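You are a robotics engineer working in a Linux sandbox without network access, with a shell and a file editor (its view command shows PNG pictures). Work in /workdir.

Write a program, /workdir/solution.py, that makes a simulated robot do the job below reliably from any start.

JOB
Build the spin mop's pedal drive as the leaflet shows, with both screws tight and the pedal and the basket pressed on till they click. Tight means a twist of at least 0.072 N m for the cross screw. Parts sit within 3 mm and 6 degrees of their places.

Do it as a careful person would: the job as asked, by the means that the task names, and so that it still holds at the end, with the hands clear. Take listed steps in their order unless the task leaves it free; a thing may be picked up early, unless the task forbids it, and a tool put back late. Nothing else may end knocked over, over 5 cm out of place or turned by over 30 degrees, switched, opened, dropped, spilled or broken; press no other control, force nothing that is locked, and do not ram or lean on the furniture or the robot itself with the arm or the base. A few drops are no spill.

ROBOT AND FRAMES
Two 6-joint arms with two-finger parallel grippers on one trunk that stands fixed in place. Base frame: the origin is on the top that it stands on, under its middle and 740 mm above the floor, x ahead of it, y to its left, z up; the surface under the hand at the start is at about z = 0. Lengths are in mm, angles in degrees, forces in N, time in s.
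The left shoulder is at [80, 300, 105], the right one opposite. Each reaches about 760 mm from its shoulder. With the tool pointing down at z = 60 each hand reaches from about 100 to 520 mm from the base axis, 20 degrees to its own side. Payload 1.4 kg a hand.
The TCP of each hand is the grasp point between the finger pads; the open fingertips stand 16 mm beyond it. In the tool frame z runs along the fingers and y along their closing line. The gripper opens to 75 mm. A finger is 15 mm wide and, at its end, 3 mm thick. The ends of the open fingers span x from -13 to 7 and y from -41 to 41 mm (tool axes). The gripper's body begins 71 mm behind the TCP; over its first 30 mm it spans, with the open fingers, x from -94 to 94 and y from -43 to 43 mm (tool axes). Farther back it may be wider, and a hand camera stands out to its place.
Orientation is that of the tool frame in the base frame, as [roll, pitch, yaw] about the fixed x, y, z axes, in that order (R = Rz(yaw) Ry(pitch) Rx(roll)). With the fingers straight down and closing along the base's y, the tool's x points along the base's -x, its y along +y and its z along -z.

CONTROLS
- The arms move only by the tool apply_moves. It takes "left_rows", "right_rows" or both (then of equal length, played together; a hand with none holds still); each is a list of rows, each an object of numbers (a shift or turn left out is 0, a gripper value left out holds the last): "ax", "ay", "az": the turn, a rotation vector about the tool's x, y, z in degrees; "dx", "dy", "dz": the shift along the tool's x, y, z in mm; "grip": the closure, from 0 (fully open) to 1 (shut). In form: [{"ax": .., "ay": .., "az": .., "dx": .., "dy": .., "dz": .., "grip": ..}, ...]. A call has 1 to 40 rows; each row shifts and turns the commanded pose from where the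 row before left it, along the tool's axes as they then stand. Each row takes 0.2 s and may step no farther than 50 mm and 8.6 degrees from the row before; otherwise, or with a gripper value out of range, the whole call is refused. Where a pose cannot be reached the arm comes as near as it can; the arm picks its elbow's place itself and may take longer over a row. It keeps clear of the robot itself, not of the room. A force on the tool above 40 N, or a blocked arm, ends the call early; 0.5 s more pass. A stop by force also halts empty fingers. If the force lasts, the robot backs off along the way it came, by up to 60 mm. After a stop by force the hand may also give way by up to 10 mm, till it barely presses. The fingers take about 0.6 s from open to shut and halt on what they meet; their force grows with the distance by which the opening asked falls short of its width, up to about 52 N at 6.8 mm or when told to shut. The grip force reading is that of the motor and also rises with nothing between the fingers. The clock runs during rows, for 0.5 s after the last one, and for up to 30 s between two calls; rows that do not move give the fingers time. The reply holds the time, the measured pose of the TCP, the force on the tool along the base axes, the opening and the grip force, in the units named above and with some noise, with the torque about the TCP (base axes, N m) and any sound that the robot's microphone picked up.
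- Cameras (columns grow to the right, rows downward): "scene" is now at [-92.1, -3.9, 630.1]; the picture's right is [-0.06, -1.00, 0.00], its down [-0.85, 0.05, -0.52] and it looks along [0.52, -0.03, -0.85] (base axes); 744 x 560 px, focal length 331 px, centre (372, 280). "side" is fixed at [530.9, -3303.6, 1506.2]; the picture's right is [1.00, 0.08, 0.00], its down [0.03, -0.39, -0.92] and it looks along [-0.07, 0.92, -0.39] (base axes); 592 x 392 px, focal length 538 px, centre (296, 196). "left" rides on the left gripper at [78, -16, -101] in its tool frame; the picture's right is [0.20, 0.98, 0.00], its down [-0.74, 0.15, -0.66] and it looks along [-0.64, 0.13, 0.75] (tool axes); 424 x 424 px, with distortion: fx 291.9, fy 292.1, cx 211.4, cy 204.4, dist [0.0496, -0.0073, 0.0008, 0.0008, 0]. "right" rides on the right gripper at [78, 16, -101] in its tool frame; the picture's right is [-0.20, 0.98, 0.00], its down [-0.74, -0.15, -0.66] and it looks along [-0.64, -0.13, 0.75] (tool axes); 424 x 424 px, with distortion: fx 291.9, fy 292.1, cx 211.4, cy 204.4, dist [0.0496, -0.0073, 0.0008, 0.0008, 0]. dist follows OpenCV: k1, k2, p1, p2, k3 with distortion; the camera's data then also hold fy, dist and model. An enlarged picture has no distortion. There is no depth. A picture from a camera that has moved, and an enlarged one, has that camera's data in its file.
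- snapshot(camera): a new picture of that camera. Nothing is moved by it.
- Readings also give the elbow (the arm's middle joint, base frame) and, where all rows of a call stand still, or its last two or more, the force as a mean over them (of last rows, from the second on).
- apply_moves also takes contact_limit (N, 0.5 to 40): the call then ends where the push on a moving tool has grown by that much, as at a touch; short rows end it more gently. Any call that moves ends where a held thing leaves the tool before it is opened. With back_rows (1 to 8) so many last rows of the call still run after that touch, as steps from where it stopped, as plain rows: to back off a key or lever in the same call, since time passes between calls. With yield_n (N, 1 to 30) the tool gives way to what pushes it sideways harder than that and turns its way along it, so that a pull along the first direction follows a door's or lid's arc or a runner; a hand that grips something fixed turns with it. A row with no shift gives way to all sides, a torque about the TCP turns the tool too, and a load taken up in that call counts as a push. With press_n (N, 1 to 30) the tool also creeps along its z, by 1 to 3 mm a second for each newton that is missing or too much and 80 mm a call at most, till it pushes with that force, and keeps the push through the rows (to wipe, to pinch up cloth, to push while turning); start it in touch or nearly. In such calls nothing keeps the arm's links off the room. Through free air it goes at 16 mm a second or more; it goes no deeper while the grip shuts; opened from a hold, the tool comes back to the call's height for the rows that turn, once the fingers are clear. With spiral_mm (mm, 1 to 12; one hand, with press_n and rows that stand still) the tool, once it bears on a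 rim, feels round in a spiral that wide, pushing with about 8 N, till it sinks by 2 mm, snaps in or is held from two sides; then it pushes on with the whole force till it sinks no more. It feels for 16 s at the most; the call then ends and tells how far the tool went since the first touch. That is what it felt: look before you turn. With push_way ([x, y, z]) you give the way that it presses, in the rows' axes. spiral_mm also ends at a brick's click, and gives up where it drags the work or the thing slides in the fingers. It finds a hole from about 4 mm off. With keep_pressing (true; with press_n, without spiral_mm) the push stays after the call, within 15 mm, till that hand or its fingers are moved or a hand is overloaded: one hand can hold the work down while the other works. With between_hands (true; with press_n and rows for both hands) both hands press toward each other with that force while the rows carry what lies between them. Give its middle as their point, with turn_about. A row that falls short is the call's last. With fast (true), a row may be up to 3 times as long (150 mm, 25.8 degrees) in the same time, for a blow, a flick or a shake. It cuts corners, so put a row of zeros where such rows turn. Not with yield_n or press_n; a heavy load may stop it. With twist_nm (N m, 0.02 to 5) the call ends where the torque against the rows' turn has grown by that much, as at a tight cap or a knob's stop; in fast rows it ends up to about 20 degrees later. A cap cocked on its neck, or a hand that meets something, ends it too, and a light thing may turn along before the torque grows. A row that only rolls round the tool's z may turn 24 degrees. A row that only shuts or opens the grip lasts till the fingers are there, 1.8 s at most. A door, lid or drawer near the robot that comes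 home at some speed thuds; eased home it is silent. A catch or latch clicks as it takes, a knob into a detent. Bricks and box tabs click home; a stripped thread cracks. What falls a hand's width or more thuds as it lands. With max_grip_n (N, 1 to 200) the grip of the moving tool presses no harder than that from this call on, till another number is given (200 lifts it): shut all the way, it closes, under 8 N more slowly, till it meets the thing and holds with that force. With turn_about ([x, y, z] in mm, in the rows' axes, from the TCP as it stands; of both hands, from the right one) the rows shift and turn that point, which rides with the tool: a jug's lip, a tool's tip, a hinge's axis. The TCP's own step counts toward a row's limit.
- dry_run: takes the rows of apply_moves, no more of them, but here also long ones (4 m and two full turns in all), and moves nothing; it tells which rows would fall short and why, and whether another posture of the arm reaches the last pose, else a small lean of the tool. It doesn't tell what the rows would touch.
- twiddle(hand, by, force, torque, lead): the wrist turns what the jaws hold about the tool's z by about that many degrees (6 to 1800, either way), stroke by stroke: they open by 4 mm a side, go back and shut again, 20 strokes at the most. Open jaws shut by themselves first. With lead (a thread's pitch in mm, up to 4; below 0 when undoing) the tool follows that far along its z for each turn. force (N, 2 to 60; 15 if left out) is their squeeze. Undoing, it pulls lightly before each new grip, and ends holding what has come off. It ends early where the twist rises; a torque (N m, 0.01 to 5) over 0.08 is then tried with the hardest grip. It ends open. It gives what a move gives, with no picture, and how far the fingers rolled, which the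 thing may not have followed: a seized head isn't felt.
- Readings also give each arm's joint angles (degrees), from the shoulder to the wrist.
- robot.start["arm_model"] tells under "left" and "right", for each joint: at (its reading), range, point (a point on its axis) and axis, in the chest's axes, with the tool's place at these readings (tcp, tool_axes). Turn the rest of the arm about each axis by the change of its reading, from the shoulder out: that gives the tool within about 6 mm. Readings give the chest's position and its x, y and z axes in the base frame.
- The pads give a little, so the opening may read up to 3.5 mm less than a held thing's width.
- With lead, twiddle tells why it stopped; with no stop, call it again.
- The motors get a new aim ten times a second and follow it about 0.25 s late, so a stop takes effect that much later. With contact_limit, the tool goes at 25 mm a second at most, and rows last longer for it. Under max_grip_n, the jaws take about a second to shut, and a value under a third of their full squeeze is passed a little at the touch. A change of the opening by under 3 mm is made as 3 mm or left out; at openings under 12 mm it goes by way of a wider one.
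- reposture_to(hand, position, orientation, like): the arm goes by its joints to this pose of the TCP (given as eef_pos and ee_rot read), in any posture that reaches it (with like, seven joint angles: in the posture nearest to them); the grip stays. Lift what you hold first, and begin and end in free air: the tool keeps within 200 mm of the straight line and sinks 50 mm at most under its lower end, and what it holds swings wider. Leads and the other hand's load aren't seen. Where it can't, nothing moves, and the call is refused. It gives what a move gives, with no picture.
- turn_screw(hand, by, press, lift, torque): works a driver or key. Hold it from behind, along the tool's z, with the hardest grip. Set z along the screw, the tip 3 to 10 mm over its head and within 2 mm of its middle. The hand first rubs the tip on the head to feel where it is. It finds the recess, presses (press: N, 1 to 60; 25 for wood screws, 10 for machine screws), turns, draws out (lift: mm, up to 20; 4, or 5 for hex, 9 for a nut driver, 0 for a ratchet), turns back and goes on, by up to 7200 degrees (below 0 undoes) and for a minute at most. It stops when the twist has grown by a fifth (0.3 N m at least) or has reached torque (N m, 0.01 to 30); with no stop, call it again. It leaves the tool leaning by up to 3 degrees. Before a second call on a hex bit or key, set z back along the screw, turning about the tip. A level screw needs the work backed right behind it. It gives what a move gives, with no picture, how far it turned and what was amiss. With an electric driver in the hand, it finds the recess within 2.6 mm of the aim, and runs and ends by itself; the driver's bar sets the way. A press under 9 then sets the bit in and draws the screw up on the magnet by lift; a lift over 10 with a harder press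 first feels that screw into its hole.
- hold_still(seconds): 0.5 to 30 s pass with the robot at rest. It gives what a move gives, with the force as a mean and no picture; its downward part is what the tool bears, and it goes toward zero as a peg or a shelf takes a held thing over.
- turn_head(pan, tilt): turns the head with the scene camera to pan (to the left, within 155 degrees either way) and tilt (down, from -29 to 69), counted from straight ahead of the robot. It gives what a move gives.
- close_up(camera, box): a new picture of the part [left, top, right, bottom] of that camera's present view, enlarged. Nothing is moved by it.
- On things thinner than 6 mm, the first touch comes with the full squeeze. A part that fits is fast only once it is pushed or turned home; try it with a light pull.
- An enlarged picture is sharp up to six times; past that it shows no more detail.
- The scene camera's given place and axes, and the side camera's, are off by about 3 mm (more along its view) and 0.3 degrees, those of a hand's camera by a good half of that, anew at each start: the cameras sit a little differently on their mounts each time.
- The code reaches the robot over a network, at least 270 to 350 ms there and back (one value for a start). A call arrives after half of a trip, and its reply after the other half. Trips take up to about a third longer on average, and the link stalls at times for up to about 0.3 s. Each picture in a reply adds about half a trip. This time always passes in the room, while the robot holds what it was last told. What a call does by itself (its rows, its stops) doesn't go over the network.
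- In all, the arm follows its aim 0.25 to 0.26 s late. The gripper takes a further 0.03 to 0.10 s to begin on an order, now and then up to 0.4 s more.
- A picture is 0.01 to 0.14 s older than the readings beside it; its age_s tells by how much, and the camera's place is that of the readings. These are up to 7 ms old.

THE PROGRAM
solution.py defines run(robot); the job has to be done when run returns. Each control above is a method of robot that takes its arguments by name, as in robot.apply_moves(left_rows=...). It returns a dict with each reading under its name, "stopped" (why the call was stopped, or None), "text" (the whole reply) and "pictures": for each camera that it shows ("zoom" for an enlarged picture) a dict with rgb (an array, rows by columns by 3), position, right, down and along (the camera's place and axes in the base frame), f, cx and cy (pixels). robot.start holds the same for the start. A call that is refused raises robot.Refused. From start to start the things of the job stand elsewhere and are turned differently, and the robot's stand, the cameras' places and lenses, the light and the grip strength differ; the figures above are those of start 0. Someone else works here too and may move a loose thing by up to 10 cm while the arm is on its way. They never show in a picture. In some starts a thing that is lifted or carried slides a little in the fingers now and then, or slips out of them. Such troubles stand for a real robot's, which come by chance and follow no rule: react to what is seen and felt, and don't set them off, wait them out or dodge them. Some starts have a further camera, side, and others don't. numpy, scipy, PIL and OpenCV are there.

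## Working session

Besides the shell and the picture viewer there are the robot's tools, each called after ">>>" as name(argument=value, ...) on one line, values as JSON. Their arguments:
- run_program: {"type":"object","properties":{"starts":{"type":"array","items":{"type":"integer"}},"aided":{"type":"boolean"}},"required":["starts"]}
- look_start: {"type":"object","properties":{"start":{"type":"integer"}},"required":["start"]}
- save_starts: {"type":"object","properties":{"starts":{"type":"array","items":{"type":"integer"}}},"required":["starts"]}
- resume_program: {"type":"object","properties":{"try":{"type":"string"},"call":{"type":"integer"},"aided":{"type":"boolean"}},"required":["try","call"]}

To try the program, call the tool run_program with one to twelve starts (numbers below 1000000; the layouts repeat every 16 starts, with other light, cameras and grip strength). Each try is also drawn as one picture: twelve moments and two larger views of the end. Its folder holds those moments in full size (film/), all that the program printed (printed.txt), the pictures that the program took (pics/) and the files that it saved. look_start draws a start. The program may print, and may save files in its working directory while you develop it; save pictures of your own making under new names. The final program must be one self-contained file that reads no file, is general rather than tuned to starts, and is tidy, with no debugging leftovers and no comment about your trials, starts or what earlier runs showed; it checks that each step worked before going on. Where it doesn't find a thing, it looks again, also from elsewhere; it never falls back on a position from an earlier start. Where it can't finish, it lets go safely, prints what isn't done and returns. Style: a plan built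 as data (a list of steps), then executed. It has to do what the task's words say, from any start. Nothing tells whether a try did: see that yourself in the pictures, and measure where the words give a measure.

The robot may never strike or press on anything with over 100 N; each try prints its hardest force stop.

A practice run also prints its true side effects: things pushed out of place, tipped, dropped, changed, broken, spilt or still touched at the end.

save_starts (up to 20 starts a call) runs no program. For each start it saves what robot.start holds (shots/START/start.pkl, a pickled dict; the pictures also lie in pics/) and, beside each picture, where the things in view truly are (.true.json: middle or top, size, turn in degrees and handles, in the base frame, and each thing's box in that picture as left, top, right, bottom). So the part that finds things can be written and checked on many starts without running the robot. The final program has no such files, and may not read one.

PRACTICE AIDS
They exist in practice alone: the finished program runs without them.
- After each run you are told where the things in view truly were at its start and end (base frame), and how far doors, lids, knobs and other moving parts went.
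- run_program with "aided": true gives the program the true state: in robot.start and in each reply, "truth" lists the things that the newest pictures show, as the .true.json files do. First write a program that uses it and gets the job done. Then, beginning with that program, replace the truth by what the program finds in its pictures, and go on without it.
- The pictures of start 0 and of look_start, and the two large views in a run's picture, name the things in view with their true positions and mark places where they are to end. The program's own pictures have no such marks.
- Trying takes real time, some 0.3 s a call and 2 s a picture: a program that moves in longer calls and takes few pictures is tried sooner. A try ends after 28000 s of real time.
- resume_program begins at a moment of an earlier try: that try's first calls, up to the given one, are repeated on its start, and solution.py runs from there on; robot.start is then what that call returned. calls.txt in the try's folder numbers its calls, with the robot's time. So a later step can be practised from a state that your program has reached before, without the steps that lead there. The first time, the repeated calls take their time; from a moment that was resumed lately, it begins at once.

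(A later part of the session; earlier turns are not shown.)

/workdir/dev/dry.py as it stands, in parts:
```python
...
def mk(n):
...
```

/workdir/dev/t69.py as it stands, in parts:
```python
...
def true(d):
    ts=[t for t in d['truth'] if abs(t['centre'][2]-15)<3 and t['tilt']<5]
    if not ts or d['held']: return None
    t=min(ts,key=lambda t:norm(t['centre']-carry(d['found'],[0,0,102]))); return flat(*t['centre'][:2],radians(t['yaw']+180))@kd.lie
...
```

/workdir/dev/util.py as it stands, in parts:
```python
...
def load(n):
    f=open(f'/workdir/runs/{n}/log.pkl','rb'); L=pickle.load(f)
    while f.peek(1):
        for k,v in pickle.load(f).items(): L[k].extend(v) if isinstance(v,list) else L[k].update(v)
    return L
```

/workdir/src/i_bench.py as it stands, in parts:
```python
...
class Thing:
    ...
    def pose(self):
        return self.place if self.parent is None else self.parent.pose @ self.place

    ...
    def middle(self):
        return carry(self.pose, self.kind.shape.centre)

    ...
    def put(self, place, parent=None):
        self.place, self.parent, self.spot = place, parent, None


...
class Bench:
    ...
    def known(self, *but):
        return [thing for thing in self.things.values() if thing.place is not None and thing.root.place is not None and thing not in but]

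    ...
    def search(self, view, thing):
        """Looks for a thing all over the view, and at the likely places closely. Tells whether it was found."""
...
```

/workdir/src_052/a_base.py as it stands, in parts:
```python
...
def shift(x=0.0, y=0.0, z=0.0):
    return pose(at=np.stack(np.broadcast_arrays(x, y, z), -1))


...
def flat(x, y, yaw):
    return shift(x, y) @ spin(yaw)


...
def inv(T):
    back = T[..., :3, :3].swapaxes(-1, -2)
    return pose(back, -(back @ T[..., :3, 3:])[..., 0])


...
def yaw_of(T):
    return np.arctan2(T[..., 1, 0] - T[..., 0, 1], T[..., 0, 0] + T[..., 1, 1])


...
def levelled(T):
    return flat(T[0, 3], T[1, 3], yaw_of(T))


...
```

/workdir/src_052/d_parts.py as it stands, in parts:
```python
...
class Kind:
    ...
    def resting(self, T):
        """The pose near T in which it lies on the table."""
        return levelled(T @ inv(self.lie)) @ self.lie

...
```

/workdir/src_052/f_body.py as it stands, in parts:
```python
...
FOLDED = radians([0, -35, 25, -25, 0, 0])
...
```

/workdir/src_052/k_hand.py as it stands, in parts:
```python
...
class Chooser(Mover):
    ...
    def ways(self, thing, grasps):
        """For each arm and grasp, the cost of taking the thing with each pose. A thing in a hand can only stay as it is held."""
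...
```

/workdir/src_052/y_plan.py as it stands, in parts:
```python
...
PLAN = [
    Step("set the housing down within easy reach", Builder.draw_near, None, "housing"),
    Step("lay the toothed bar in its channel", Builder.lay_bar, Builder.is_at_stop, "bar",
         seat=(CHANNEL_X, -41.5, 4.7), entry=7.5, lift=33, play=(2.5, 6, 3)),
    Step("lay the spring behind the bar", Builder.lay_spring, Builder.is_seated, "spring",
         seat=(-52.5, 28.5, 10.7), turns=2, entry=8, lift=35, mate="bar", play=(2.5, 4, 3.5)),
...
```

View /workdir/runs/052_start106/film.png

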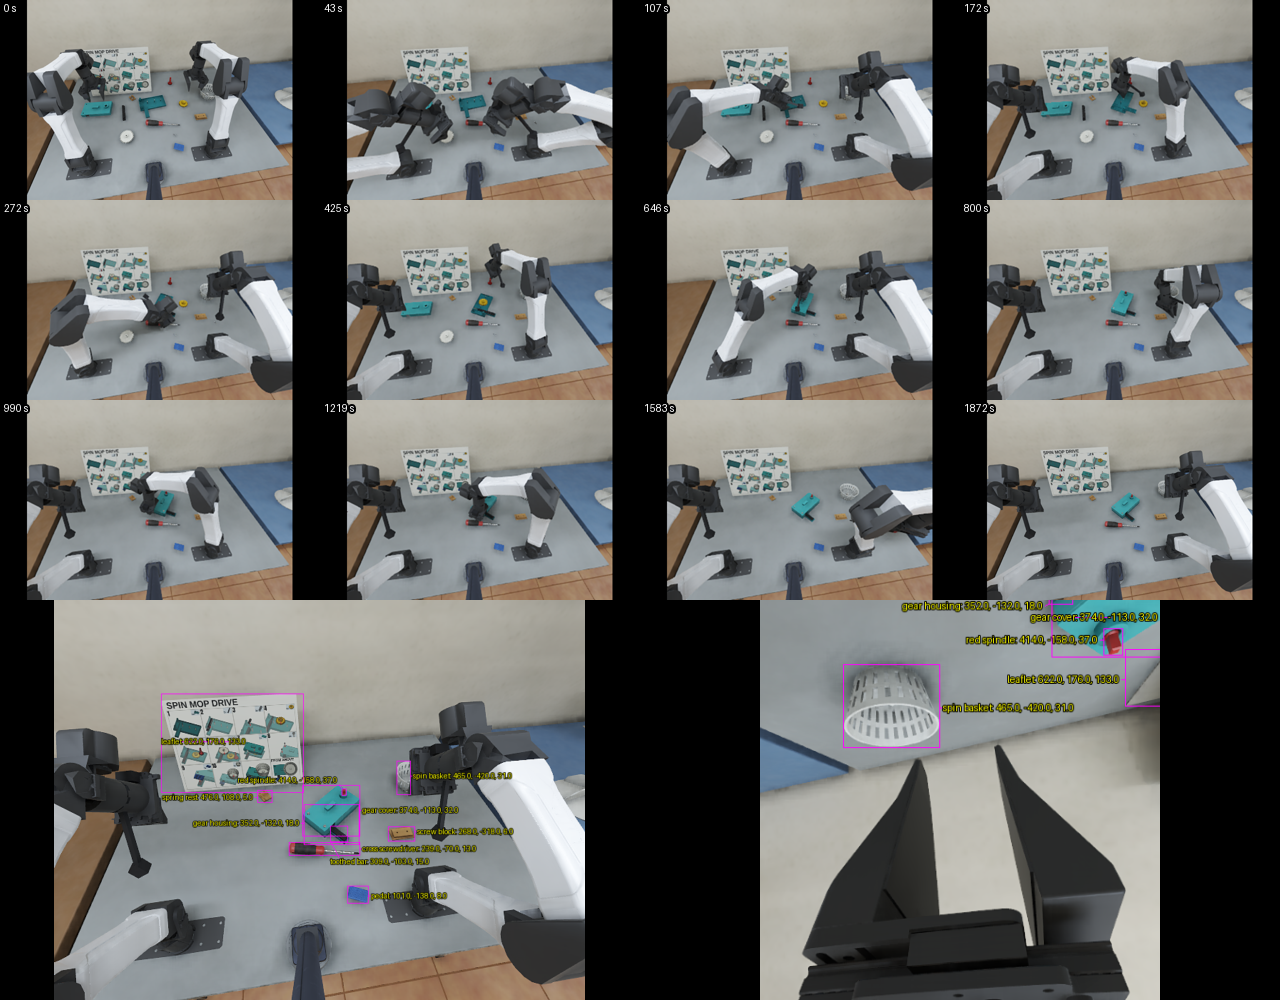

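View /workdir/pics/a.png

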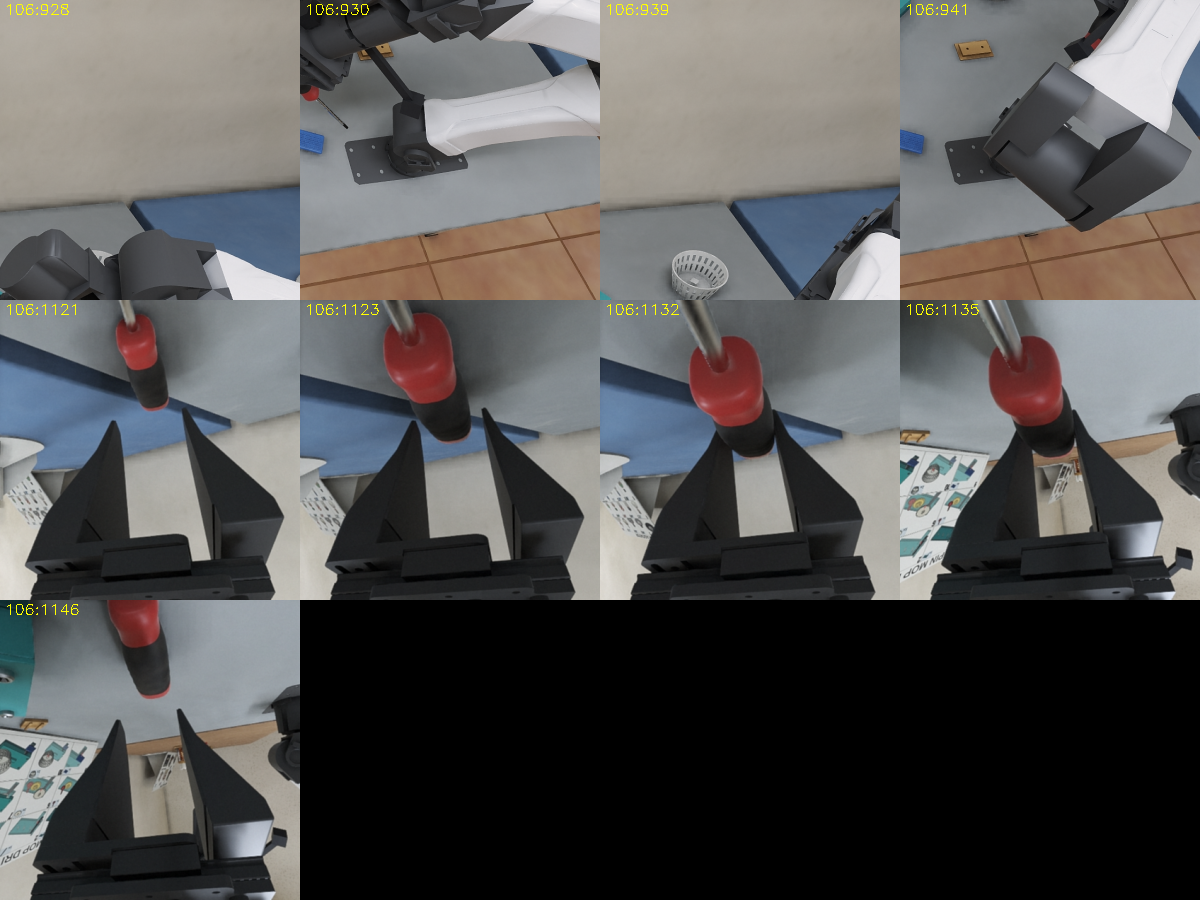

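```bash
cd /workdir; for d in runs/04[3-9]_* runs/05[01]_*; do awk -v d=$d '/screwdriver direct/{f=1} f&&/closed/{printf "%s:%s ", substr(d,6), $NF; f=0}' $d/printed.txt; done | sed 's/_start/_/g'; echo; sed -n 1,135p src/h_arm.py
```

```text
# ---------------------------------------------------------------- moving an arm

class Arm:
    """One arm. 'q' is what its joints read, 'goal' what they should and 'aim' what they were last told; poses are
    true ones, by the calibration. The joints stick: each stops short by a lag, which is learnt for both directions and added to the next order.
    'station' holds the postures in which it works while the other arm moves; without one it is folded up for that.
    'banned' lists the postures that the robot has refused it, and 'pressed' is the thing whose click it listens for."""
    STIFFNESS = 1000 * np.array([80, 80, 80, 10, 10, 10.0])
    LAG = radians([[-0.22, -0.43, -0.3, -0.19, -0.37, -0.28], [0.22, 0.65, 0.35, 0.21, 0.33, 0.3]])

    def __init__(self, robot, hand, model):
        self.robot, self.hand, self.model = robot, hand, model
        self.lag, self.creep = self.LAG.copy(), self.LAG - self.LAG.mean(0)
        self.q, self.aim, self.goal, self.slack = None, None, None, np.zeros(6)
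        self.load, self.grasp, self.squeeze, self.station, self.pressed, self.banned = None, None, None, None, None, []
        self.read(robot.start)

    def read(self, reply):
        q = solve_joints(foot_of(self.hand), read_pose(reply, self.hand))
        if self.q is not None:
            self.slack = np.clip(self.slack - (q - self.q) / radians(0.13), -1, 1)
        self.q, self.width, self.reply = q, reply[self.hand + "_width"], reply
        if self.pressed and any(sound in str(reply.get("heard")) for sound in ("snap", "click")):
            self.pressed.fast = True

    @property
    def frames(self):
        return self.model.frames(self.hand, self.q, self.slack)

    @property
    def pose(self):
        return self.frames[-1]

    @property
    def force(self):
        return np.array(self.reply[self.hand + "_contact_force"])

    @property
    def guarded(self):
        """Whether the robot keeps the arm from coming nearer to its body."""
        return "robot's body" in self.reply["text"] or self.reply.get(f"{self.hand} joints allow a turn about the tool's z of") == [0, 0]

    def twist(self, point):
        """The torque on the tool, in N m, about the vertical through a point."""
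        return self.reply[self.hand + "_wrist_torque"][2] + np.cross(self.pose[:3, 3] - point, self.force)[2] / 1000

    def joints_for(self, T):
        """What the joints read when the tool has gone from here to the poses T."""
        true = solve_joints(self.model.foot(self.hand), T)
        travel = true - self.q - self.model.offsets(self.hand, self.slack)
        return true - self.model.offsets(self.hand, np.clip(self.slack - travel / radians(0.03), -1, 1))

    def levers(self, point, frames=None):
        """How a point that rides with the tool moves with each joint."""
        return np.array([np.cross(F[:3, axis], point - F[:3, 3]) for F, axis in zip(frames or self.frames, AXES)]).T

    def anchor(self):
        """Tells the arm to be where it is, so that the aim is known."""
        self.aim, place = self.q, {key: self.reply[f"{self.hand}_{name}"] for key, name in (("position", "eef_pos"), ("orientation", "ee_rot"))}
        with suppress(self.robot.Refused):
            self.read(self.robot.reposture_to(hand=self.hand, **place))

    def rows_for(self, aims):
        """The rows that lead through these aims of the joints."""
        if self.aim is None:
            self.anchor()
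        poses = chain(foot_of(self.hand), np.r_[[self.aim], aims])[-1]
        steps = to_twist(inv(poses[:-1]) @ poses[1:]) * [1, 1, 1, 180 / pi, 180 / pi, 180 / pi]
        return [dict(zip(("dx", "dy", "dz", "ax", "ay", "az"), step)) for step in steps.tolist()]

    def first_refused(self, path):
        """The number of the first posture of a path that the robot says it would not take; None if it would take all."""
        with suppress(self.robot.Refused):
            short = re.search(r"fall short: row (\d+)", self.robot.dry_run(**{self.hand + "_rows": self.rows_for(path)})["text"])
            return short and int(short[1]) - 1

    def send(self, aims, width=None, **options):
        """Plays rows through these aims of the joints. Tells whether all of them ran."""
        rows = self.rows_for(aims)
        sizes = norm(np.reshape([list(row.values()) for row in rows], (-1, 2, 3)), axis=2) / [49.5, 8.5]
        long = np.flatnonzero(sizes.max(1) > (3 if "fast" in options else 1))
        if len(long):
            return self.send(np.insert(aims, long, (np.r_[[self.aim], aims][long] + aims[long]) / 2, axis=0), width, **options)
        if width is not None:
            rows = [dict(row, grip=float(np.clip(1 - width / 75, 0, 1))) for row in rows]
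        for first in range(0, len(rows), 40):
            self.read(self.robot.apply_moves(**{self.hand + "_rows": rows[first:first + 40]}, **options))
            self.banned += [self.q] * self.guarded
            if self.reply["stopped"] or self.guarded or any("out of reach" in key for key in self.reply):
                self.aim = None
                return False
        self.aim = aims[-1]
        return True

    def glide(self, aim, rows):
        if self.aim is None:
            self.anchor()
        return self.send(np.linspace(self.aim, aim, rows + 1)[1:])

    def led(self, path):
        """The aims that make the joints follow a path; a joint that is to stay keeps its aim."""
        travel = np.diff(np.r_[[self.q], path], axis=0)
        ahead = np.cumsum(travel[::-1], axis=0)[::-1]
        way = np.tanh(np.where(np.abs(travel) > radians(0.1), travel, ahead[0]) / radians(0.06))
        aims = path - self.lag.mean(0) + way * (self.lag[1] - self.lag[0]) / 2
        return aims if self.aim is None else np.where(travel.any(0), aims, self.aim)

    def relax(self):
        """Stops pushing, by aiming each joint at where it is."""
        self.send(self.q[None] - self.lag.mean(0))

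    def can_follow(self, path):
        """Whether a path keeps within the joints' ranges, or leaves them no further than the arm now does."""
        return leeway(path).min() >= min(0, leeway(self.q) - 0.005)

    def follow(self, path, width=None, free=True):
        """Moves along a path of joint readings. In free air the lags are learnt from where it ends."""
        if not self.can_follow(path):
            raise Trouble(f"the {self.hand} hand cannot reach that far")
        self.goal, whole = path[-1], np.r_[[self.q], path]
        if not self.send(self.led(path), width):
            self.give_way(whole)
        self.learn((path[-1] - whole[max(len(path) - 3, 0)]) * free)

    def give_way(self, path):
        """Reports a stop on this path. Where the robot has kept the arm off its body, that first goes back a little."""
        why = "too near the body" if self.guarded else self.reply["stopped"] or "out of reach"
        if self.guarded:
            self.send(path[np.argmin(norm(path - self.q, axis=1))::-1][:7])
        raise Trouble(f"the {self.hand} arm was stopped: {why}")

    def learn(self, last):
        """Learns the lags of the joints that have just moved by 'last' in free air.
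        A large surprise comes from a load or a drift of the aim, and so holds for both directions."""
        side = (last < 0).astype(int), np.arange(6)
```

```bash
cd /workdir; cat dev/lg.sh; ls runs/049_start48 | head -20; python - <<'E'
import glob,re,collections
W=collections.defaultdict(list)
for f in sorted(glob.glob('runs/04[0-9]_*/log.txt')+glob.glob('runs/05[01]_*/log.txt')+glob.glob('runs/03[5-9]_*/log.txt')):
    name=None
    for l in open(f):
        m=re.search(r'([a-z][a-z 12]*) direct',l)
        if m: name=m[1].strip().rstrip(' 12')
        m=re.search(r'closed ([\d.]+)',l)
        if m and name: W[name].append(float(m[1]))
for k,v in W.items(): 
    c=collections.Counter(round(x*2)/2 for x in v); print(k,len(v),sorted(c.items()))
print(sorted(W.get('screwdriver',[])))
E
```

```text
#!/bin/bash
# lg.sh run from to [all]: log lines between call numbers
awk -F'[][]' -v a=${2:-0} -v b=${3:-99999} '/^\[/{split($2,x," "); n=x[1]} n>=a && n<=b' /workdir/runs/$1/log.txt | { if [ -z "$4" ]; then grep -v "  fit "; else cat; fi; } | grep -v '^  File\|^    \|^$' | sed -E 's/([0-9]\.[0-9]{2})[0-9]+/\1/g; s/  +/ /g' | cut -c1-200
calls.txt
film
film.png
log.pkl
log.txt
pics
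printed.txt
solution.py
bar 77 [(0.0, 4), (11.0, 2), (16.0, 64), (16.5, 7)]
spring 67 [(0.0, 1), (9.5, 1), (10.0, 20), (10.5, 39), (11.0, 1), (18.5, 1), (28.0, 2), (28.5, 2)]
yellow gear 32 [(0.0, 2), (11.0, 1), (14.0, 2), (14.5, 14), (15.0, 13)]
spindle 45 [(10.5, 1), (11.5, 15), (12.0, 29)]
white gear 34 [(10.5, 1), (14.0, 10), (14.5, 10), (15.0, 13)]
cover 83 [(10.0, 1), (10.5, 2), (11.0, 2), (15.0, 31), (15.5, 33), (26.0, 3), (26.5, 4), (27.0, 7)]
screw 95 [(0.0, 4), (2.0, 1), (2.5, 2), (3.0, 1), (7.5, 26), (8.0, 55), (8.5, 1), (15.0, 1), (26.0, 1), (26.5, 3)]
screwdriver 57 [(15.5, 1), (26.0, 4), (26.5, 2), (27.0, 1), (31.5, 1), (32.0, 1), (32.5, 25), (33.0, 19), (33.5, 1), (34.0, 1), (36.5, 1)]
pedal 36 [(30.5, 2), (31.0, 29), (49.0, 4), (49.5, 1)]
basket 28 [(15.0, 21), (15.5, 7)]
[15.6, 26.1, 26.2, 26.2, 26.2, 26.3, 26.6, 26.9, 31.7, 31.9, 32.3, 32.5, 32.5, 32.5, 32.5, 32.6, 32.6, 32.6, 32.6, 32.6, 32.6, 32.6, 32.6, 32.6, 32.6, 32.6, 32.7, 32.7, 32.7, 32.7, 32.7, 32.7, 32.7, 32.7, 32.7, 32.8, 32.8, 32.8, 32.8, 32.8, 32.8, 32.8, 32.8, 32.8, 32.8, 32.9, 32.9, 32.9, 32.9, 32.9, 33.0, 33.0, 33.1, 33.1, 33.3, 33.8, 36.4]
```

```bash
cd /workdir; cat dev/dry.py dev/dry.sh dev/t97.py dev/sub.py; grep -n "def stand_screw" -A32 src/m_job.py; grep -n "def slide_work" -B1 -A16 src/*.py | cut -d- -f3- ; grep -n "grips\|check_grip" src/m_job.py src/n_screw.py; python - <<'E'
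import json,glob
for s in (5,11):
    for f in glob.glob(f'/workdir/shots/{s}/pics/*scene.true.json'):
        j=json.load(open(f)); j=j if isinstance(j,list) else j.get('things',j)
        print(s,[(t['name'],t['centre'],t['yaw']) for t in j])
E
```

```text
# whole plan with ideal arms and stubbed sight, on the true layouts
from t11 import *
import t11, lib, traceback
G=Builder.seats.__globals__; LOG=[]
G['say']=lambda *a: LOG.append(a); G['rel']=G['tru']=lambda *a:''; G['_dump']=lambda *a:None; G['_tb']=traceback
class Refused(Exception): pass
def mk(n):
    class R: start=pickle.load(open(f'/workdir/shots/{n}/start.pkl','rb'))
    R.Refused=Refused; R.hold_still=lambda **k:None
    t11.Builder=lambda r:Worker(R,PLAN); b=bench_for(n); b.rows=0
    S=[]
    for f in glob.glob(f'/workdir/shots/{n}/pics/*.true.json'):
        for t in json.load(open(f))['things']:
            if t['name']=='cross screw' and not any(norm(np.subtract(t['centre'],u['centre']))<5 for u in S): S.append(t)
    for k in (0,1):
        s=b.things[f'screw {k+1}']
        s.put(flat(*S[k]['centre'][:2],radians(S[k]['yaw']))@s.kind.lie if k<len(S) else None)
    rng=np.random.default_rng(n)
    for t in b.things.values():
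        if t.place is None and t.name=='leaflet': t.put(flat(800,0,-pi/2))
        if t.place is None:
            sp,room=b.free_spots(t,18); t.put(sp[rng.integers(len(sp))]); print('  (made up',t.name,')')
    b.model.error=None
    for a in b.arms.values(): a.b=b
    return b
def send(s,aims,width=None,**k):
    s.b.rows+=len(aims)+4; s.aim=aims[-1]; d=s.aim-s.q
    s.q=np.clip(s.q,s.aim+s.LAG[0],s.aim+s.LAG[1])
    if width is not None: s.width=s.grasp.width if width==0 and 'trav' not in k and len(aims)==1 else width
    return True
Arm.first_refused=lambda s,p:None; Arm.send=send; Arm.anchor=lambda s:setattr(s,'aim',s.q); _r=Arm.read; Arm.read=lambda s,r:r and _r(s,r)
_p=Arm.push
def push(s,*a): _p(s,a[0],a[1],0); s.pressed and setattr(s.pressed,"fast",True)
Arm.push=push; Arm.twist=lambda s,p:1
Bench.error=lambda s,c:7; Bench.picture=lambda s,*a:None; Bench.sight=lambda s,*a:True; Handler.see_spring=lambda *a:None
def sr(s,view,thing,starts,*a):
    thing.place=inv(thing.parent.pose)@starts[0]; return True
Bench.sight_rider=sr
class F:
    def __init__(s,T): s.pose=T; s.merit=s.share=1
Bench.fitted=lambda s,v,t,starts,*a:F(starts[0])
Fitter.find_tip=lambda s,v,d,h=None:d.pose[:3,3]; Fitter.feel_length=lambda *a:None
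def ft(s,cam,screw):
    who=sys._getframe(1).f_code.co_name; a=radians(8)*(who=='drive' or who=='twirl' and screw.wound>radians(2210)); c=screw.root; ab=pose(at=screw.middle); c.put(ab@spin(-a)@inv(ab)@c.pose); return a
PLAN[1].check=Builder.is_seated; Fitter.follow_turn=ft; Builder.gap_below=lambda *a:0
if __name__=='__main__':
  for n in map(int,sys.argv[1:]):
    t0=time.time(); b=mk(n); LOG.clear(); T=[]
    try:
        for a in b.arms.values(): b.park(a)
        for st in PLAN: t1=time.time(); b.perform(st); T.append(round(time.time()-t1))
        b.wind_up()
    except Trouble as e: print('GAVE UP',st.text,e)
    except Exception: traceback.print_exc()
    print(n,'rows',b.rows,'cpu',T)
    for l in LOG:
        if l[0]=='sites': print('  site',l[6].round(),round(l[7]),l[5][0].round(),end='')
    print('  ',' | '.join(f'{l[0][:6]} {l[2]:.0f}'+(f'/{l[4]:.0f}' if l[2]>9 else '') for l in LOG if len(l)>1 and isinstance(l[1],str) and l[1]=='direct'))
#!/bin/bash
cd /workdir; python dev/dry.py 0 1 2 3 4 5 6 7 > dev/d1.txt 2>&1 & python dev/dry.py 8 9 10 11 12 13 14 15 > dev/d2.txt 2>&1; wait
cat dev/d1.txt dev/d2.txt | grep -v "made up\| stay " | uniq -c | sed -E 's/([0-9]\.[0-9]{1})[0-9]+/\1/g; s/  +/ /g; s/^ 1 //; s/ cpu .*//' | cut -c1-230 | head -60
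from v import *
import types
class B(Bench):
    def __init__(s): pass
    def hiding(s,view,thing,at): return s.o
b=B()
for arg in sys.argv[1:]:
    run,ns=(arg+':').split(':')[:2]
    try: L=load(run)
    except Exception as e: print(run,'no log'); continue
    out=[]
    for F in L['fits']:
        if F['name']=='spring' and F['n']>0 and F['cam']!='scene' and len(F['starts'])<8 and (not ns or str(F['n']) in ns.split(',')):
            near=[T for n,T in F['others'] if n in('housing','rest')]
            st=list(F['starts'])
            H=F['hand'][1] if F['held'] else min(near,key=lambda T:norm(T[:2,3]-st[0][:2,3])) if near else np.eye(4)
            if len(st)==2 and not F['held']: st+=[st[1]@spin(radians(a),0) for a in (17,-17)]
            par=Arm.__new__(type('A',(Arm,),dict(pose=H))) if F['held'] else types.SimpleNamespace(pose=H)
            th=Thing('spring',K['spring'],np.eye(4),par); b.o=others_of(F)
            t0=time.time(); f=b.fitted(view_of(run,F),th,st,F['reach'],F['spread'])
            d=lambda T:'%.0f,%.0f,%.0f/%.0f'%(*(inv(H)@T)[:3,3],degrees(np.arcsin((inv(H)@T)[2,1])))
            out.append('%d%s %.2f'%(F['n'],'H' if F['held'] else '',f.merit)+(' '+d(f.pose) if f.merit<0.8 or not F['held'] else ''))
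    print(run,' | '.join(out),flush=True)
def sub(p,*pairs):
    p='/workdir/'+(p if '/' in p else 'src/'+p); s=open(p).read()
    for a,b in zip(pairs[::2],pairs[1::2]):
        assert a in s,(p,a); s=s.replace(a,b)
    open(p,'w').write(s)

def between(p,a,b,new):
    p='/workdir/'+(p if '/' in p else 'src/'+p); s=open(p).read(); i=s.index(a); j=s.index(b,i) if b else len(s); open(p,'w').write(s[:i]+new+s[j:])
323:    def stand_screw(self, step):
324-        """Leads a screw through the cover into its post, and lets it slide the last few mm to the thread."""
325-        arm = self.bring(step)
326-        self.thread_on(arm, step, 3.9, 1.9, 1.1)
327-        if self.offset(step)[2] < 1:
328-            arm.rise(3 - self.offset(step)[2])
329-        self.leave_on(arm, step)
330-
331-    def press_in_grip(self, arm, step):
332-        """Sets the load on its peg and presses ever harder till it clicks or would slide in the fingers."""
333-        thing = arm.load
334-        self.thread_on(arm, step, 2)
335-        arm.pressed = thing
336-        _dump(self, step.part + ' on')
337-        if self.jiggle(arm, step, {5: [5, -10, 16, -22, 29, -36]}) > 5:
338-            raise Trouble(f"the {step.part} does not slide on its peg")
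339-        posture = arm.joints_for(self.over(arm, step, 1))
340-        for force in range(8, 25, 4):
341-            if not thing.fast:
342-                arm.push(posture, thing.place[:3, 3], force)
343-                say('press', force, rel(self, step), arm.force, thing.fast)
344-
345-    def press_on_top(self, arm, thing):
346-        """Presses on the middle of a thing with the fingertips, ever harder till it clicks."""
347-        corner = FINGERTIP + 5 * X * np.clip(-10 * arm.pose[2, 0], -1, 1)
348-        tool = inv(thing.pose) @ pose(arm.pose[:3, :3], carry(thing.pose, PRESSED_AT[thing.name] * UP)) @ pose(at=-corner)
349-        arm.set_fingers(7)
350-        self.see(arm, thing.root, 4)
351-        arm.hover(thing.pose @ tool, 7)
352-        arm.settle(thing.pose @ tool, corner, within=0.9)
353-        arm.sink(raised(thing.pose @ tool, -5), corner, 1.0)
354-        posture = arm.q
355-        for force in range(16, 37, 5):

src/m_job.py:107:    def slide_work(self, step):
        """Slides the assembly over the table, by its cover or a post, to a place nearby that suits the steps from this one on."""
        for arm in self.arms.values():
            if arm.load:
                self.put_aside(arm)
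        work = self.things["housing"].root
        moves = self.dice.uniform(-1, 1, (1500, 3)) * [130, 130, 1] * self.dice.uniform(0.3, 1, (1500, 1))
        ways = flat(*(np.r_[work.pose[:2, 3], yaw_of(work.pose)] + np.linspace(0, 1, 7)[:, None] * moves[:, None]).T)
        room = np.array([self.room_for_work(poses) for poses in ways])
        clear = np.flatnonzero(room.min(0) >= min(room[0, 0], 10))[:700]
        sites, costs = ways[-1, clear], np.exp(3.2 - room[-1, clear] / 14) + norm(moves[clear] * [1, 1, 100], axis=1) / 60
        grasps = work.kind.grasps if work.name == "cover" else [Grasp((*at, 31.5), 3.5, 12, ANY_WAY, force=52) for at in POSTS]
        picks = self.ways(work, grasps)
        for site in sites[self.ranked(step, sites, costs)[:30]] if len(sites) else ():
            hold = cheapest(self.best_hold(arm, work, grasp, cost, site[None] @ work.kind.lie, 12) for (arm, grasp), cost in picks.items())
            if hold.cost < 15:
                self.seize(work, hold)
src/m_job.py:232:        arm.check_grip()
src/n_screw.py:107:            misses = 0 if arm.grips else misses + 1
src/n_screw.py:109:            if arm.grips:
src/n_screw.py:152:        arm.check_grip()
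5 [('gear housing', [368.0, -69.0, 18.0], -92.0), ('toothed bar', [165.0, 105.0, 10.0], -20.0), ('return spring', [398.0, 95.0, 12.0], 73.0), ('yellow gear', [152.0, -128.0, 15.0], -73.0), ('red spindle', [443.0, -341.0, 32.0], -27.0), ('white gear', [290.0, 126.0, 15.0], 27.0), ('gear cover', [244.0, 297.0, 19.0], 30.0), ('cross screw', [556.0, -143.0, 3.0], 24.0), ('spin basket', [274.0, -474.0, 31.0], -160.0), ('pedal', [642.0, -212.0, 8.0], 172.0), ('screw block', [273.0, -338.0, 6.0], -89.0), ('spring rest', [398.0, 93.0, 5.0], -107.0), ('leaflet', [610.0, 168.0, 133.0], -89.0), ('cross screwdriver', [227.0, -86.0, 15.0], -92.0)]
11 [('gear housing', [374.0, -174.0, 18.0], 92.0), ('toothed bar', [431.0, 74.0, 10.0], -135.0), ('return spring', [332.0, 31.0, 12.0], 74.0), ('yellow gear', [137.0, -436.0, 15.0], 102.0), ('red spindle', [343.0, -308.0, 32.0], -48.0), ('white gear', [125.0, 34.0, 15.0], 15.0), ('gear cover', [381.0, 247.0, 19.0], 118.0), ('spin basket', [442.0, -438.0, 31.0], 150.0), ('pedal', [232.0, -281.0, 8.0], -96.0), ('screw block', [269.0, -432.0, 6.0], -89.0), ('cross screwdriver', [194.0, -128.0, 15.0], -81.0), ('spring rest', [332.0, 29.0, 5.0], -106.0), ('leaflet', [623.0, 62.0, 133.0], -89.0)]
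```

```bash
cd /workdir; sed -n 1,40p dev/t11.py | cut -c1-220; sed -n 1,30p dev/v.py | cut -c1-240; grep -n "direct\|sites\|closed\|pick miss" runs/049_start59/log.txt | sed -E 's/([0-9]\.[0-9]{1})[0-9]+/\1/g' | cut -c1-150 | grep -A8 "screw 1 direct" | head -24; python - <<'E'
import json,glob
for s in range(16):
    S=[]
    for f in glob.glob(f'/workdir/shots/{s}/pics/*.true.json'):
        for t in json.load(open(f))['things']:
            if t['name']=='cross screw' and (t['centre'][:2],t['yaw']) not in S: S.append((t['centre'][:2],t['yaw']))
    print(s,S,end='; ')
E
sed -n 60,95p src/f_body.py; sed -n 150,240p src/h_arm.py
```

```text
# planning feasibility on all layouts from the truth
from lib import *
import json
from t4 import NAMES
say=lambda *a:None
def bench_for(n):
    class R: start=pickle.load(open(f'/workdir/shots/{n}/start.pkl','rb'))
    b=Builder(R); T={}
    for f in glob.glob(f'/workdir/shots/{n}/pics/*.true.json'):
        for t in json.load(open(f))['things']: T.setdefault(t['name'],[]).append(t)
    for name,t in b.things.items():
        k=name.rstrip(' 12'); c=T.get(NAMES.get(k,k))
        if not c or name in('spring','screw 2'): continue
        c=c[0]; P=flat(*c['centre'][:2],radians(c['yaw']))
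        t.put(P@shift(y=29) if k=='housing' else P@spin(pi*(k=='screwdriver'))@t.kind.lie)
    if b.things['rest'].place is not None: b.things['spring'].put(shift(z=11.6),b.things['rest'])
    return b
def goals(b,name):
    S=lambda x,y,z,a:shift(x,y,z)@spin(radians(np.array(a,float)))
    if name=='bar': return S(CHANNEL_X,-42,4,[0]),9
    if name=='spring': return S(-52.5,30,9.9,[0,180]),9
    if name in PINS: return S(PINS[name],AXLE_Y,4,range(0,360,30)),27
    if name=='cover': return S(0,0,12,[0]),56
    if name=='pedal': return S(-50.1,-85,13.5,[0,180]),10
    if name=='basket': return S(PINS['spindle'],AXLE_Y,50,[20,110,200,290]),19
    return S(*POSTS[name=='screw 2'],31,range(0,360,10)),7
if __name__=='__main__':
  for n in range(16):
    b=bench_for(n); h=b.things['housing']; out=[]; t0=time.time()
    s1=b.things['screw 1']
    b.things['screw 2'].put(flat(250,-150,1.0*n)@s1.kind.lie)
    for name in ['bar','spring','yellow gear','spindle','white gear','cover','screw 1','screw 2','pedal','basket']:
        t=b.things[name]; seats,entry=goals(b,name)
        if t.place is None: out.append(name[:3]+' ?'); t.put(seats[0],h); continue
        hold=b.choose_hold(t,h.pose@seats,entry+24); s=f'{name[:3]} {hold.cost:.0f}'+(hold.arm.hand[0] if hold.arm else '')
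        if 'screw' in name and hold.arm: s+='ab'[int((t.pose@hold.grasp)[2,0]>0)]
        if hold.cost>9 and name!='spring': s+=f'/{b.choose_relay(t,h.pose@seats,entry+24).cost:.0f}'
        out.append(s); t.put(seats[0],h)
    print(n,' | '.join(out),round(time.time()-t0))
"""v.py run n1 n2 ... : pictures with the last fit drawn (prefix r = raw)"""
from lib import *
from PIL import Image
K=kinds()
import functools
load=functools.cache(load)
def raw(run,n): return cv2.imdecode(load(run)['pics'][n],1) if 'pics' in load(run) else np.array(Image.open(f'/workdir/runs/{run}/pics/{mapped(run,n)}').convert('RGB'))
def mapped(run,n):
    cs=[int(l.split()[0]) for l in open(f'/workdir/runs/{run}/calls.txt') if 'close_up' in l]
    return sorted(f.split('/')[-1] for f in glob.glob(f'/workdir/runs/{run}/pics/*zoom.png'))[cs.index(n)]
def view_of(run,F):
    return View(dict(rgb=raw(run,F['n']),f=F['f'],cx=F['centre'][0]+.5,cy=F['centre'][1]+.5),F['pose'],F['white'],F['covers'],F['cam'])
def others_of(F):
    return [(K[n.rstrip(' 12')].shape,T) for n,T in F['others'] if norm(T[:3,3]-F['found'][:3,3])<200]+([(fingers(F['hand'][0]),F['hand'][1])] if F['hand'] else [])
if __name__=='__main__':
    run=sys.argv[1]; L=load(run); ims=[]; args=sys.argv[2:]
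    for a in args:
        n=min(L['pics'],key=lambda m:abs(m-int(a.lstrip('r'))-.1)); Fs={F['name']:F for F in L['fits'] if F['n']==n}
        if a[0]=='r' or not Fs: im=raw(run,n)
        else:
            for k,F in enumerate(Fs.values()):
                v=view_of(run,F)
                if k: v.raw=im
                im=overlay(v,[(K[F['name'].rstrip(' 12')].shape,F['found'])],others_of(F),1)
        ims.append(im if im.shape[1]<500 else cv2.resize(im,(563,424),interpolation=cv2.INTER_AREA)[:,70:494])
    sheet(ims,'a.png',min(3,len(ims)) if len(ims)!=4 else 2,1,args)
208:[418 640s] screw 1 direct inf relay 21.1
219:[437 672s] pick miss [0.4 0.4 0.5]
220:[438 673s] closed 7.3
238:[472 713s] screw 1 direct 7.8 relay inf
249:[487 742s] pick miss [0.8  0.2 0.8 ]
250:[488 743s] closed 7.8
266:[512 776s] screw 2 direct inf relay 16.8
272:[529 805s] pick miss [0.4 0.8 2.9]
273:[530 806s] closed 7.8
277:[545 830s] screw 2 direct 7.9 relay inf
297:[567 851s] screw 2 direct 8.6 relay inf
302:[588 890s] pick miss [ 0.3 -0.1  0.1]
0 [([181.0, -196.0], -71.0)]; 1 [([210.0, -94.0], -131.0)]; 2 [([492.0, -178.0], -1.0)]; 3 [([73.0, -166.0], -58.0), ([441.0, -287.0], 13.0)]; 4 []; 5 [([556.0, -143.0], 24.0)]; 6 [([106.0, -517.0], 130.0)]; 7 [([361.0, -447.0], -90.0)]; 8 []; 9 [([385.0, -395.0], 0.0)]; 10 []; 11 []; 12 []; 13 []; 14 [([245.0, -260.0], -25.0)]; 15 [];     def room(self, points, radii, over_table=True):
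        """The free distance around each ball."""
        spots = points.reshape(-1, 3).astype(np.float32)
        low, high = spots.min(0), spots.max(0)
        least = (self.planes[..., :3] * np.where(self.planes[..., :3] > 0, low, high)).sum(2) + self.planes[..., 3]
        free = np.minimum(spots[:, 2] if over_table else 200, self.clutter.distance(spots))
        for planes in self.planes[least.max(1) < 80]:
            free = np.minimum(free, (planes[:, :3] @ spots.T + planes[:, 3:]).max(0))
        for centre, radius in zip(*self.balls):
            if norm(centre - centre.clip(low, high)) < radius + 80:
                free = np.minimum(free, norm(spots - centre, axis=1) - radius)
        return free.reshape(points.shape[:-1]) - radii


class Clutter:
    """A map of the places where something other than bare table or a known thing was seen."""
    CELL, CORNER, SIZE, HEIGHT = 4.0, np.array([-200.0, -900.0]), (300, 450), 33.0

    def __init__(self):
        self.taken = np.zeros(self.SIZE, bool)
        self.apart = np.full(self.SIZE, 1e3, np.float32)
        self.cells = np.dstack([np.dstack(np.indices(self.SIZE)) * self.CELL + self.CORNER, np.full(self.SIZE, 10.0)])

    def update(self, view, strange, known):
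        pixels = view.project(self.cells)
        seen = view.shows(pixels) & view.is_near(self.cells)
        explained = cv2.dilate(sample(known, pixels) * seen, np.ones((5, 5), np.uint8)) > 0
        self.taken = np.where(seen, sample(strange, pixels) > 0, self.taken) & ~explained
        self.apart = cv2.distanceTransform((~self.taken).astype(np.uint8), cv2.DIST_L2, 5).clip(0, 250) * self.CELL

    def distance(self, points):
        i, j = ((points[:, :2] - self.CORNER) / self.CELL).round().clip(0, np.array(self.SIZE) - 1).astype(int).T
        aside, above = self.apart[i, j] - self.CELL, points[:, 2] - self.HEIGHT
        return np.where((aside > 0) & (above > 0), np.hypot(aside, above), np.maximum(aside, above))



    def line(self, T, step=15, width=None, free=True):
        self.follow(self.joints_for(self.between(self.pose, T, step)), width, free)

    def lifted(self, T, height):
        """The posture from which the shoulder alone lets the tool down by this much, to the pose T."""
        q = self.joints_for(T)
        return q - np.eye(6)[1] * height / norm(T[:2, 3] - self.model.frames(self.hand, q)[1][:2, 3])

    def hover(self, T, height, step=8):
        """Goes to where the shoulder alone lets the tool down to the pose T, by about this height."""
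        self.line(self.model.frames(self.hand, self.lifted(T, height), self.slack)[-1], step)
        if self.pose[2, 3] < T[2, 3] + height - 3:
            self.rise(T[2, 3] + height - self.pose[2, 3])

    def trimmed(self, T, point, radius):
        """The posture, reached by shoulder and wrist alone, that has a point of the tool where the pose T has it and is
        turned alike about the vertical; and how far each joint's share of the way moves things within this radius."""
        q = self.q.copy()
        for _ in range(3):
            frames = self.model.frames(self.hand, q, self.slack)
            here = carry(frames[-1], point)
            levers = np.r_[self.levers(here, frames), [[radius * F[2, axis] for F, axis in zip(frames, AXES)]]]
            miss = np.r_[carry(T, point) - here, radius * yaw_of(T @ inv(frames[-1]))]
            joints = [1, 3, 4, 5] if abs(levers[3, 5]) > 20 else max([1, 3, 4], [1, 3, 5], key=lambda j: abs(np.linalg.det(levers[:3, j])))
            q[joints] += np.linalg.solve(levers[:len(joints), joints], miss[:len(joints)])
        return q, np.abs(q - self.q) * norm(levers, axis=0)

    def settle(self, T, point, radius=0.0, within=0.5):
        """Moves the wrist till the shoulder alone would let a point of the tool down to where the pose T has it.
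        Small steps would only make a joint stick and jump, so one that is off backs away and creeps up anew."""
        upper_arm = self.q[:3]
        for tries in range(9):
            self.goal, misses = self.trimmed(T, point, radius)
            off = (misses > within + 0.07 * tries) & (np.arange(6) > 2)
            if not off.any():
                break
            side = (self.levers(carry(self.pose, point))[2] > 0).astype(int), np.arange(6)
            before, aim = self.q, np.r_[upper_arm, (self.goal - off * self.creep[side])[3:]] - self.lag.mean(0)
            if not self.send(aim + np.outer([1, 1, 0.7, 0.45, 0.25, 0.1, 0], radians(1.2) * off * (2 * side[0] - 1))):
                self.give_way(before[None])
            self.creep[side] += 0.3 * off * np.clip(self.q - self.goal, -0.01, 0.01)
            self.learn((self.q - before) * ~off * (np.abs(self.q - before) > radians(0.3)))
        say('settled after', tries)

    def sink(self, T, point, patience=1.5):
        """Lets a point of the tool down by the shoulder alone, to the height that the pose T has it at, or till the
        shoulder has fallen behind by 'patience' degrees. Gives how far it has stayed above that height."""
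        behind, shoulder = 0.0, self.q[1] - self.lag[0, 1] - radians(0.2)
        for _ in range(60):
            here = carry(self.pose, point)
            above, lever = here[2] - carry(T, point)[2], -self.levers(here)[2, 1]
            if above < 0.8 or behind > radians(patience):
                break
            step = np.clip(0.7 * above / lever, radians(0.25), radians(0.6 + 100 / lever))
            aim = self.goal + np.clip(0.5 * (self.goal - self.q), -0.003, 0.003) - self.lag.mean(0)
            aim[1] = shoulder = shoulder + step
            if not self.glide(aim, 3):
                break
            moved = (here[2] - carry(self.pose, point)[2]) / lever
            behind = 0.0 if moved > 0.6 * step else behind + step - moved
        return carry(self.pose, point)[2] - carry(T, point)[2]

    def swoop(self, path, T, width):
        """Opens the fingers, hurries along a path and lets the tool down by the shoulder to the pose T."""
        drop = np.linspace(self.lifted(T, 11), self.joints_for(T) + radians(0.6) * np.eye(6)[1], 5)
        path = np.r_[path, [(path[-1] + drop[0]) / 2, drop[0]]]
        if not self.can_follow(np.r_[path, drop]):
            raise Trouble(f"the {self.hand} hand cannot reach that far")
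        if not self.send(np.r_[[self.q - self.lag.mean(0)] * 2, self.led(path), drop[1:] - self.lag.mean(0)], width, fast=True):
            self.give_way(path)

    def pushing(self, posture, point, force):
        """How far beyond a posture the joints must strive for the tool, held up there, to push down at this point of it and not lean."""
        frames = self.model.frames(self.hand, posture, self.slack)
        return -force * self.levers(carry(frames[-1], point), frames)[2] / self.STIFFNESS

    def push(self, posture, point, force):
        aim = posture - self.lag.mean(0) + self.pushing(posture, point, force)
        if leeway(aim) < 0 or not self.glide(aim, 4):
            raise Trouble(f"the {self.hand} arm cannot push there")

    def rise(self, height):
        """Lifts the tool by the shoulder alone."""
        goal = self.pose[2, 3] + height
        for more in (0, 1.5, 3, 4.5):
            angle = (goal + more - self.pose[2, 3]) / norm(self.levers(self.pose[:3, 3])[:, 1])
            self.follow(self.q - np.outer([0.4, 0.8, 1], np.eye(6)[1] * angle))
            if self.pose[2, 3] > goal - 1.5 - 0.1 * height:
                return
```

```bash
cd /workdir; cat > dev/t102.py <<'E'
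from dry import *
def staged(n,run):
    b=mk(n); L=load(run); P={}
    for F in L['fits']:
        if F['cam']!='scene' and not F['held'] and F['name'].startswith('screw ') : P.setdefault(F['name'],(F['n'],F['found']))
    n0=P['screw 1'][0]
    cov=[F['found'] for F in L['fits'] if F['name']=='cover' and F['n']<n0][-1]
    for a in b.arms.values(): a.q=FOLDED.copy(); a.aim=a.q; a.width=20
    h=b.things['housing']; h.put(levelled(cov))
    for st in PLAN[1:7]: b.things[st.part].put(shift(*st.seat),h)
    for k in P: b.things[k].put(b.things[k].kind.resting(P[k][1]))
    return b
def desc(g,i): return list(product(g.leans,g.yaws,g.tilts))[i]
def report(b,s):
    out=[]
    for (a,g),c in b.ways(s,s.kind.grasps).items():
        if np.isfinite(c).any(): out.append('%s%d %.0f %s'%(a.hand[0],s.kind.grasps.index(g),c.min(),desc(g,c.argmin())))
    return ' | '.join(out)
if __name__=='__main__':
    t0=time.time()
    b=staged(11,'049_start59'); s=b.things['screw 1']; print([(t.name,t.middle.round(),round(degrees(yaw_of(t.pose@inv(t.kind.lie))))) for t in b.known() if not t.parent])
    pickle.dump({k:t.place for k,t in b.things.items()},open('dev/st11.pkl','wb'))
    print('as is',report(b,s))
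    R=b.arms['right']
    R.station=(FOLDED+[radians(-65),0,0,0,0,0])[None]; print('swung',report(b,s)); R.station=None
    for yaw in range(0,360,30):
        s.put(flat(165,-285,radians(yaw))@s.kind.lie); a=report(b,s)
        R.station=(FOLDED+[radians(-65),0,0,0,0,0])[None]; print(yaw,a,' || swung',report(b,s)); R.station=None
    print(time.time()-t0)
E
timeout 100 python dev/t102.py
```

```text
  (made up screw 1 )
  (made up screw 2 )
[('leaflet', array([597.,  62., 132.]), -89), ('housing', array([243., 141.,  18.]), -151), ('basket', array([ 442., -438.,   31.]), 150), ('pedal', array([ 232., -281.,   13.]), -96), ('screwdriver', array([ 194., -128.,   11.]), 99), ('block', array([ 269., -432.,    6.]), -89), ('rest', array([332.,  29.,   4.]), -106), ('screw 1', array([ 182., -325.,    4.]), -89), ('screw 2', array([ 523., -221.,    4.]), -6)]
as is r0 3 (-63, 0, 0) | r1 3 (-60, 0, 0) | r2 9 (-60, 0, 0)
swung r0 3 (-63, 0, 0) | r1 3 (-60, 0, 0) | r2 9 (-60, 0, 0)
0 r1 9 (-60, -25, -10) | r2 21 (-60, -25, -6)  || swung r1 9 (-60, -25, -10) | r2 21 (-60, -25, -6)
30 r1 8 (-50, 25, 10)  || swung r1 8 (-50, 25, 10)
60 r1 7 (-50, 0, 10)  || swung r1 7 (-50, 0, 10)
90 r1 5 (-110, 205, 0) | r2 12 (-110, 205, 0)  || swung r1 5 (-110, 205, 0) | r2 12 (-110, 205, 0)
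120 r1 4 (-110, 180, 0) | r2 10 (-110, 180, 0)  || swung r1 4 (-110, 180, 0) | r2 10 (-110, 180, 0)
150 r1 5 (-110, 155, 0) | r2 11 (-100, 155, 0)  || swung r1 5 (-110, 155, 0) | r2 11 (-100, 155, 0)
180 r1 9 (-100, 155, 10) | r2 15 (-100, 155, 6)  || swung r1 9 (-100, 155, 10) | r2 15 (-100, 155, 6)
210   || swung 
240 r1 14 (-110, 205, -10)  || swung r1 14 (-110, 205, -10)
270 r1 5 (-50, 25, 0) | r2 12 (-50, 25, 0)  || swung r1 5 (-50, 25, 0) | r2 12 (-50, 25, 0)
300 r0 3 (-54, 0, 0) | r1 3 (-60, 0, 0) | r2 10 (-50, 0, 0)  || swung r0 3 (-54, 0, 0) | r1 3 (-60, 0, 0) | r2 10 (-50, 0, 0)
330 r0 16 (-54, 0, 0) | r1 4 (-60, -25, 0) | r2 12 (-50, -25, 0)  || swung r0 16 (-54, 0, 0) | r1 4 (-60, -25, 0) | r2 12 (-50, -25, 0)
1.5065438747406006
```

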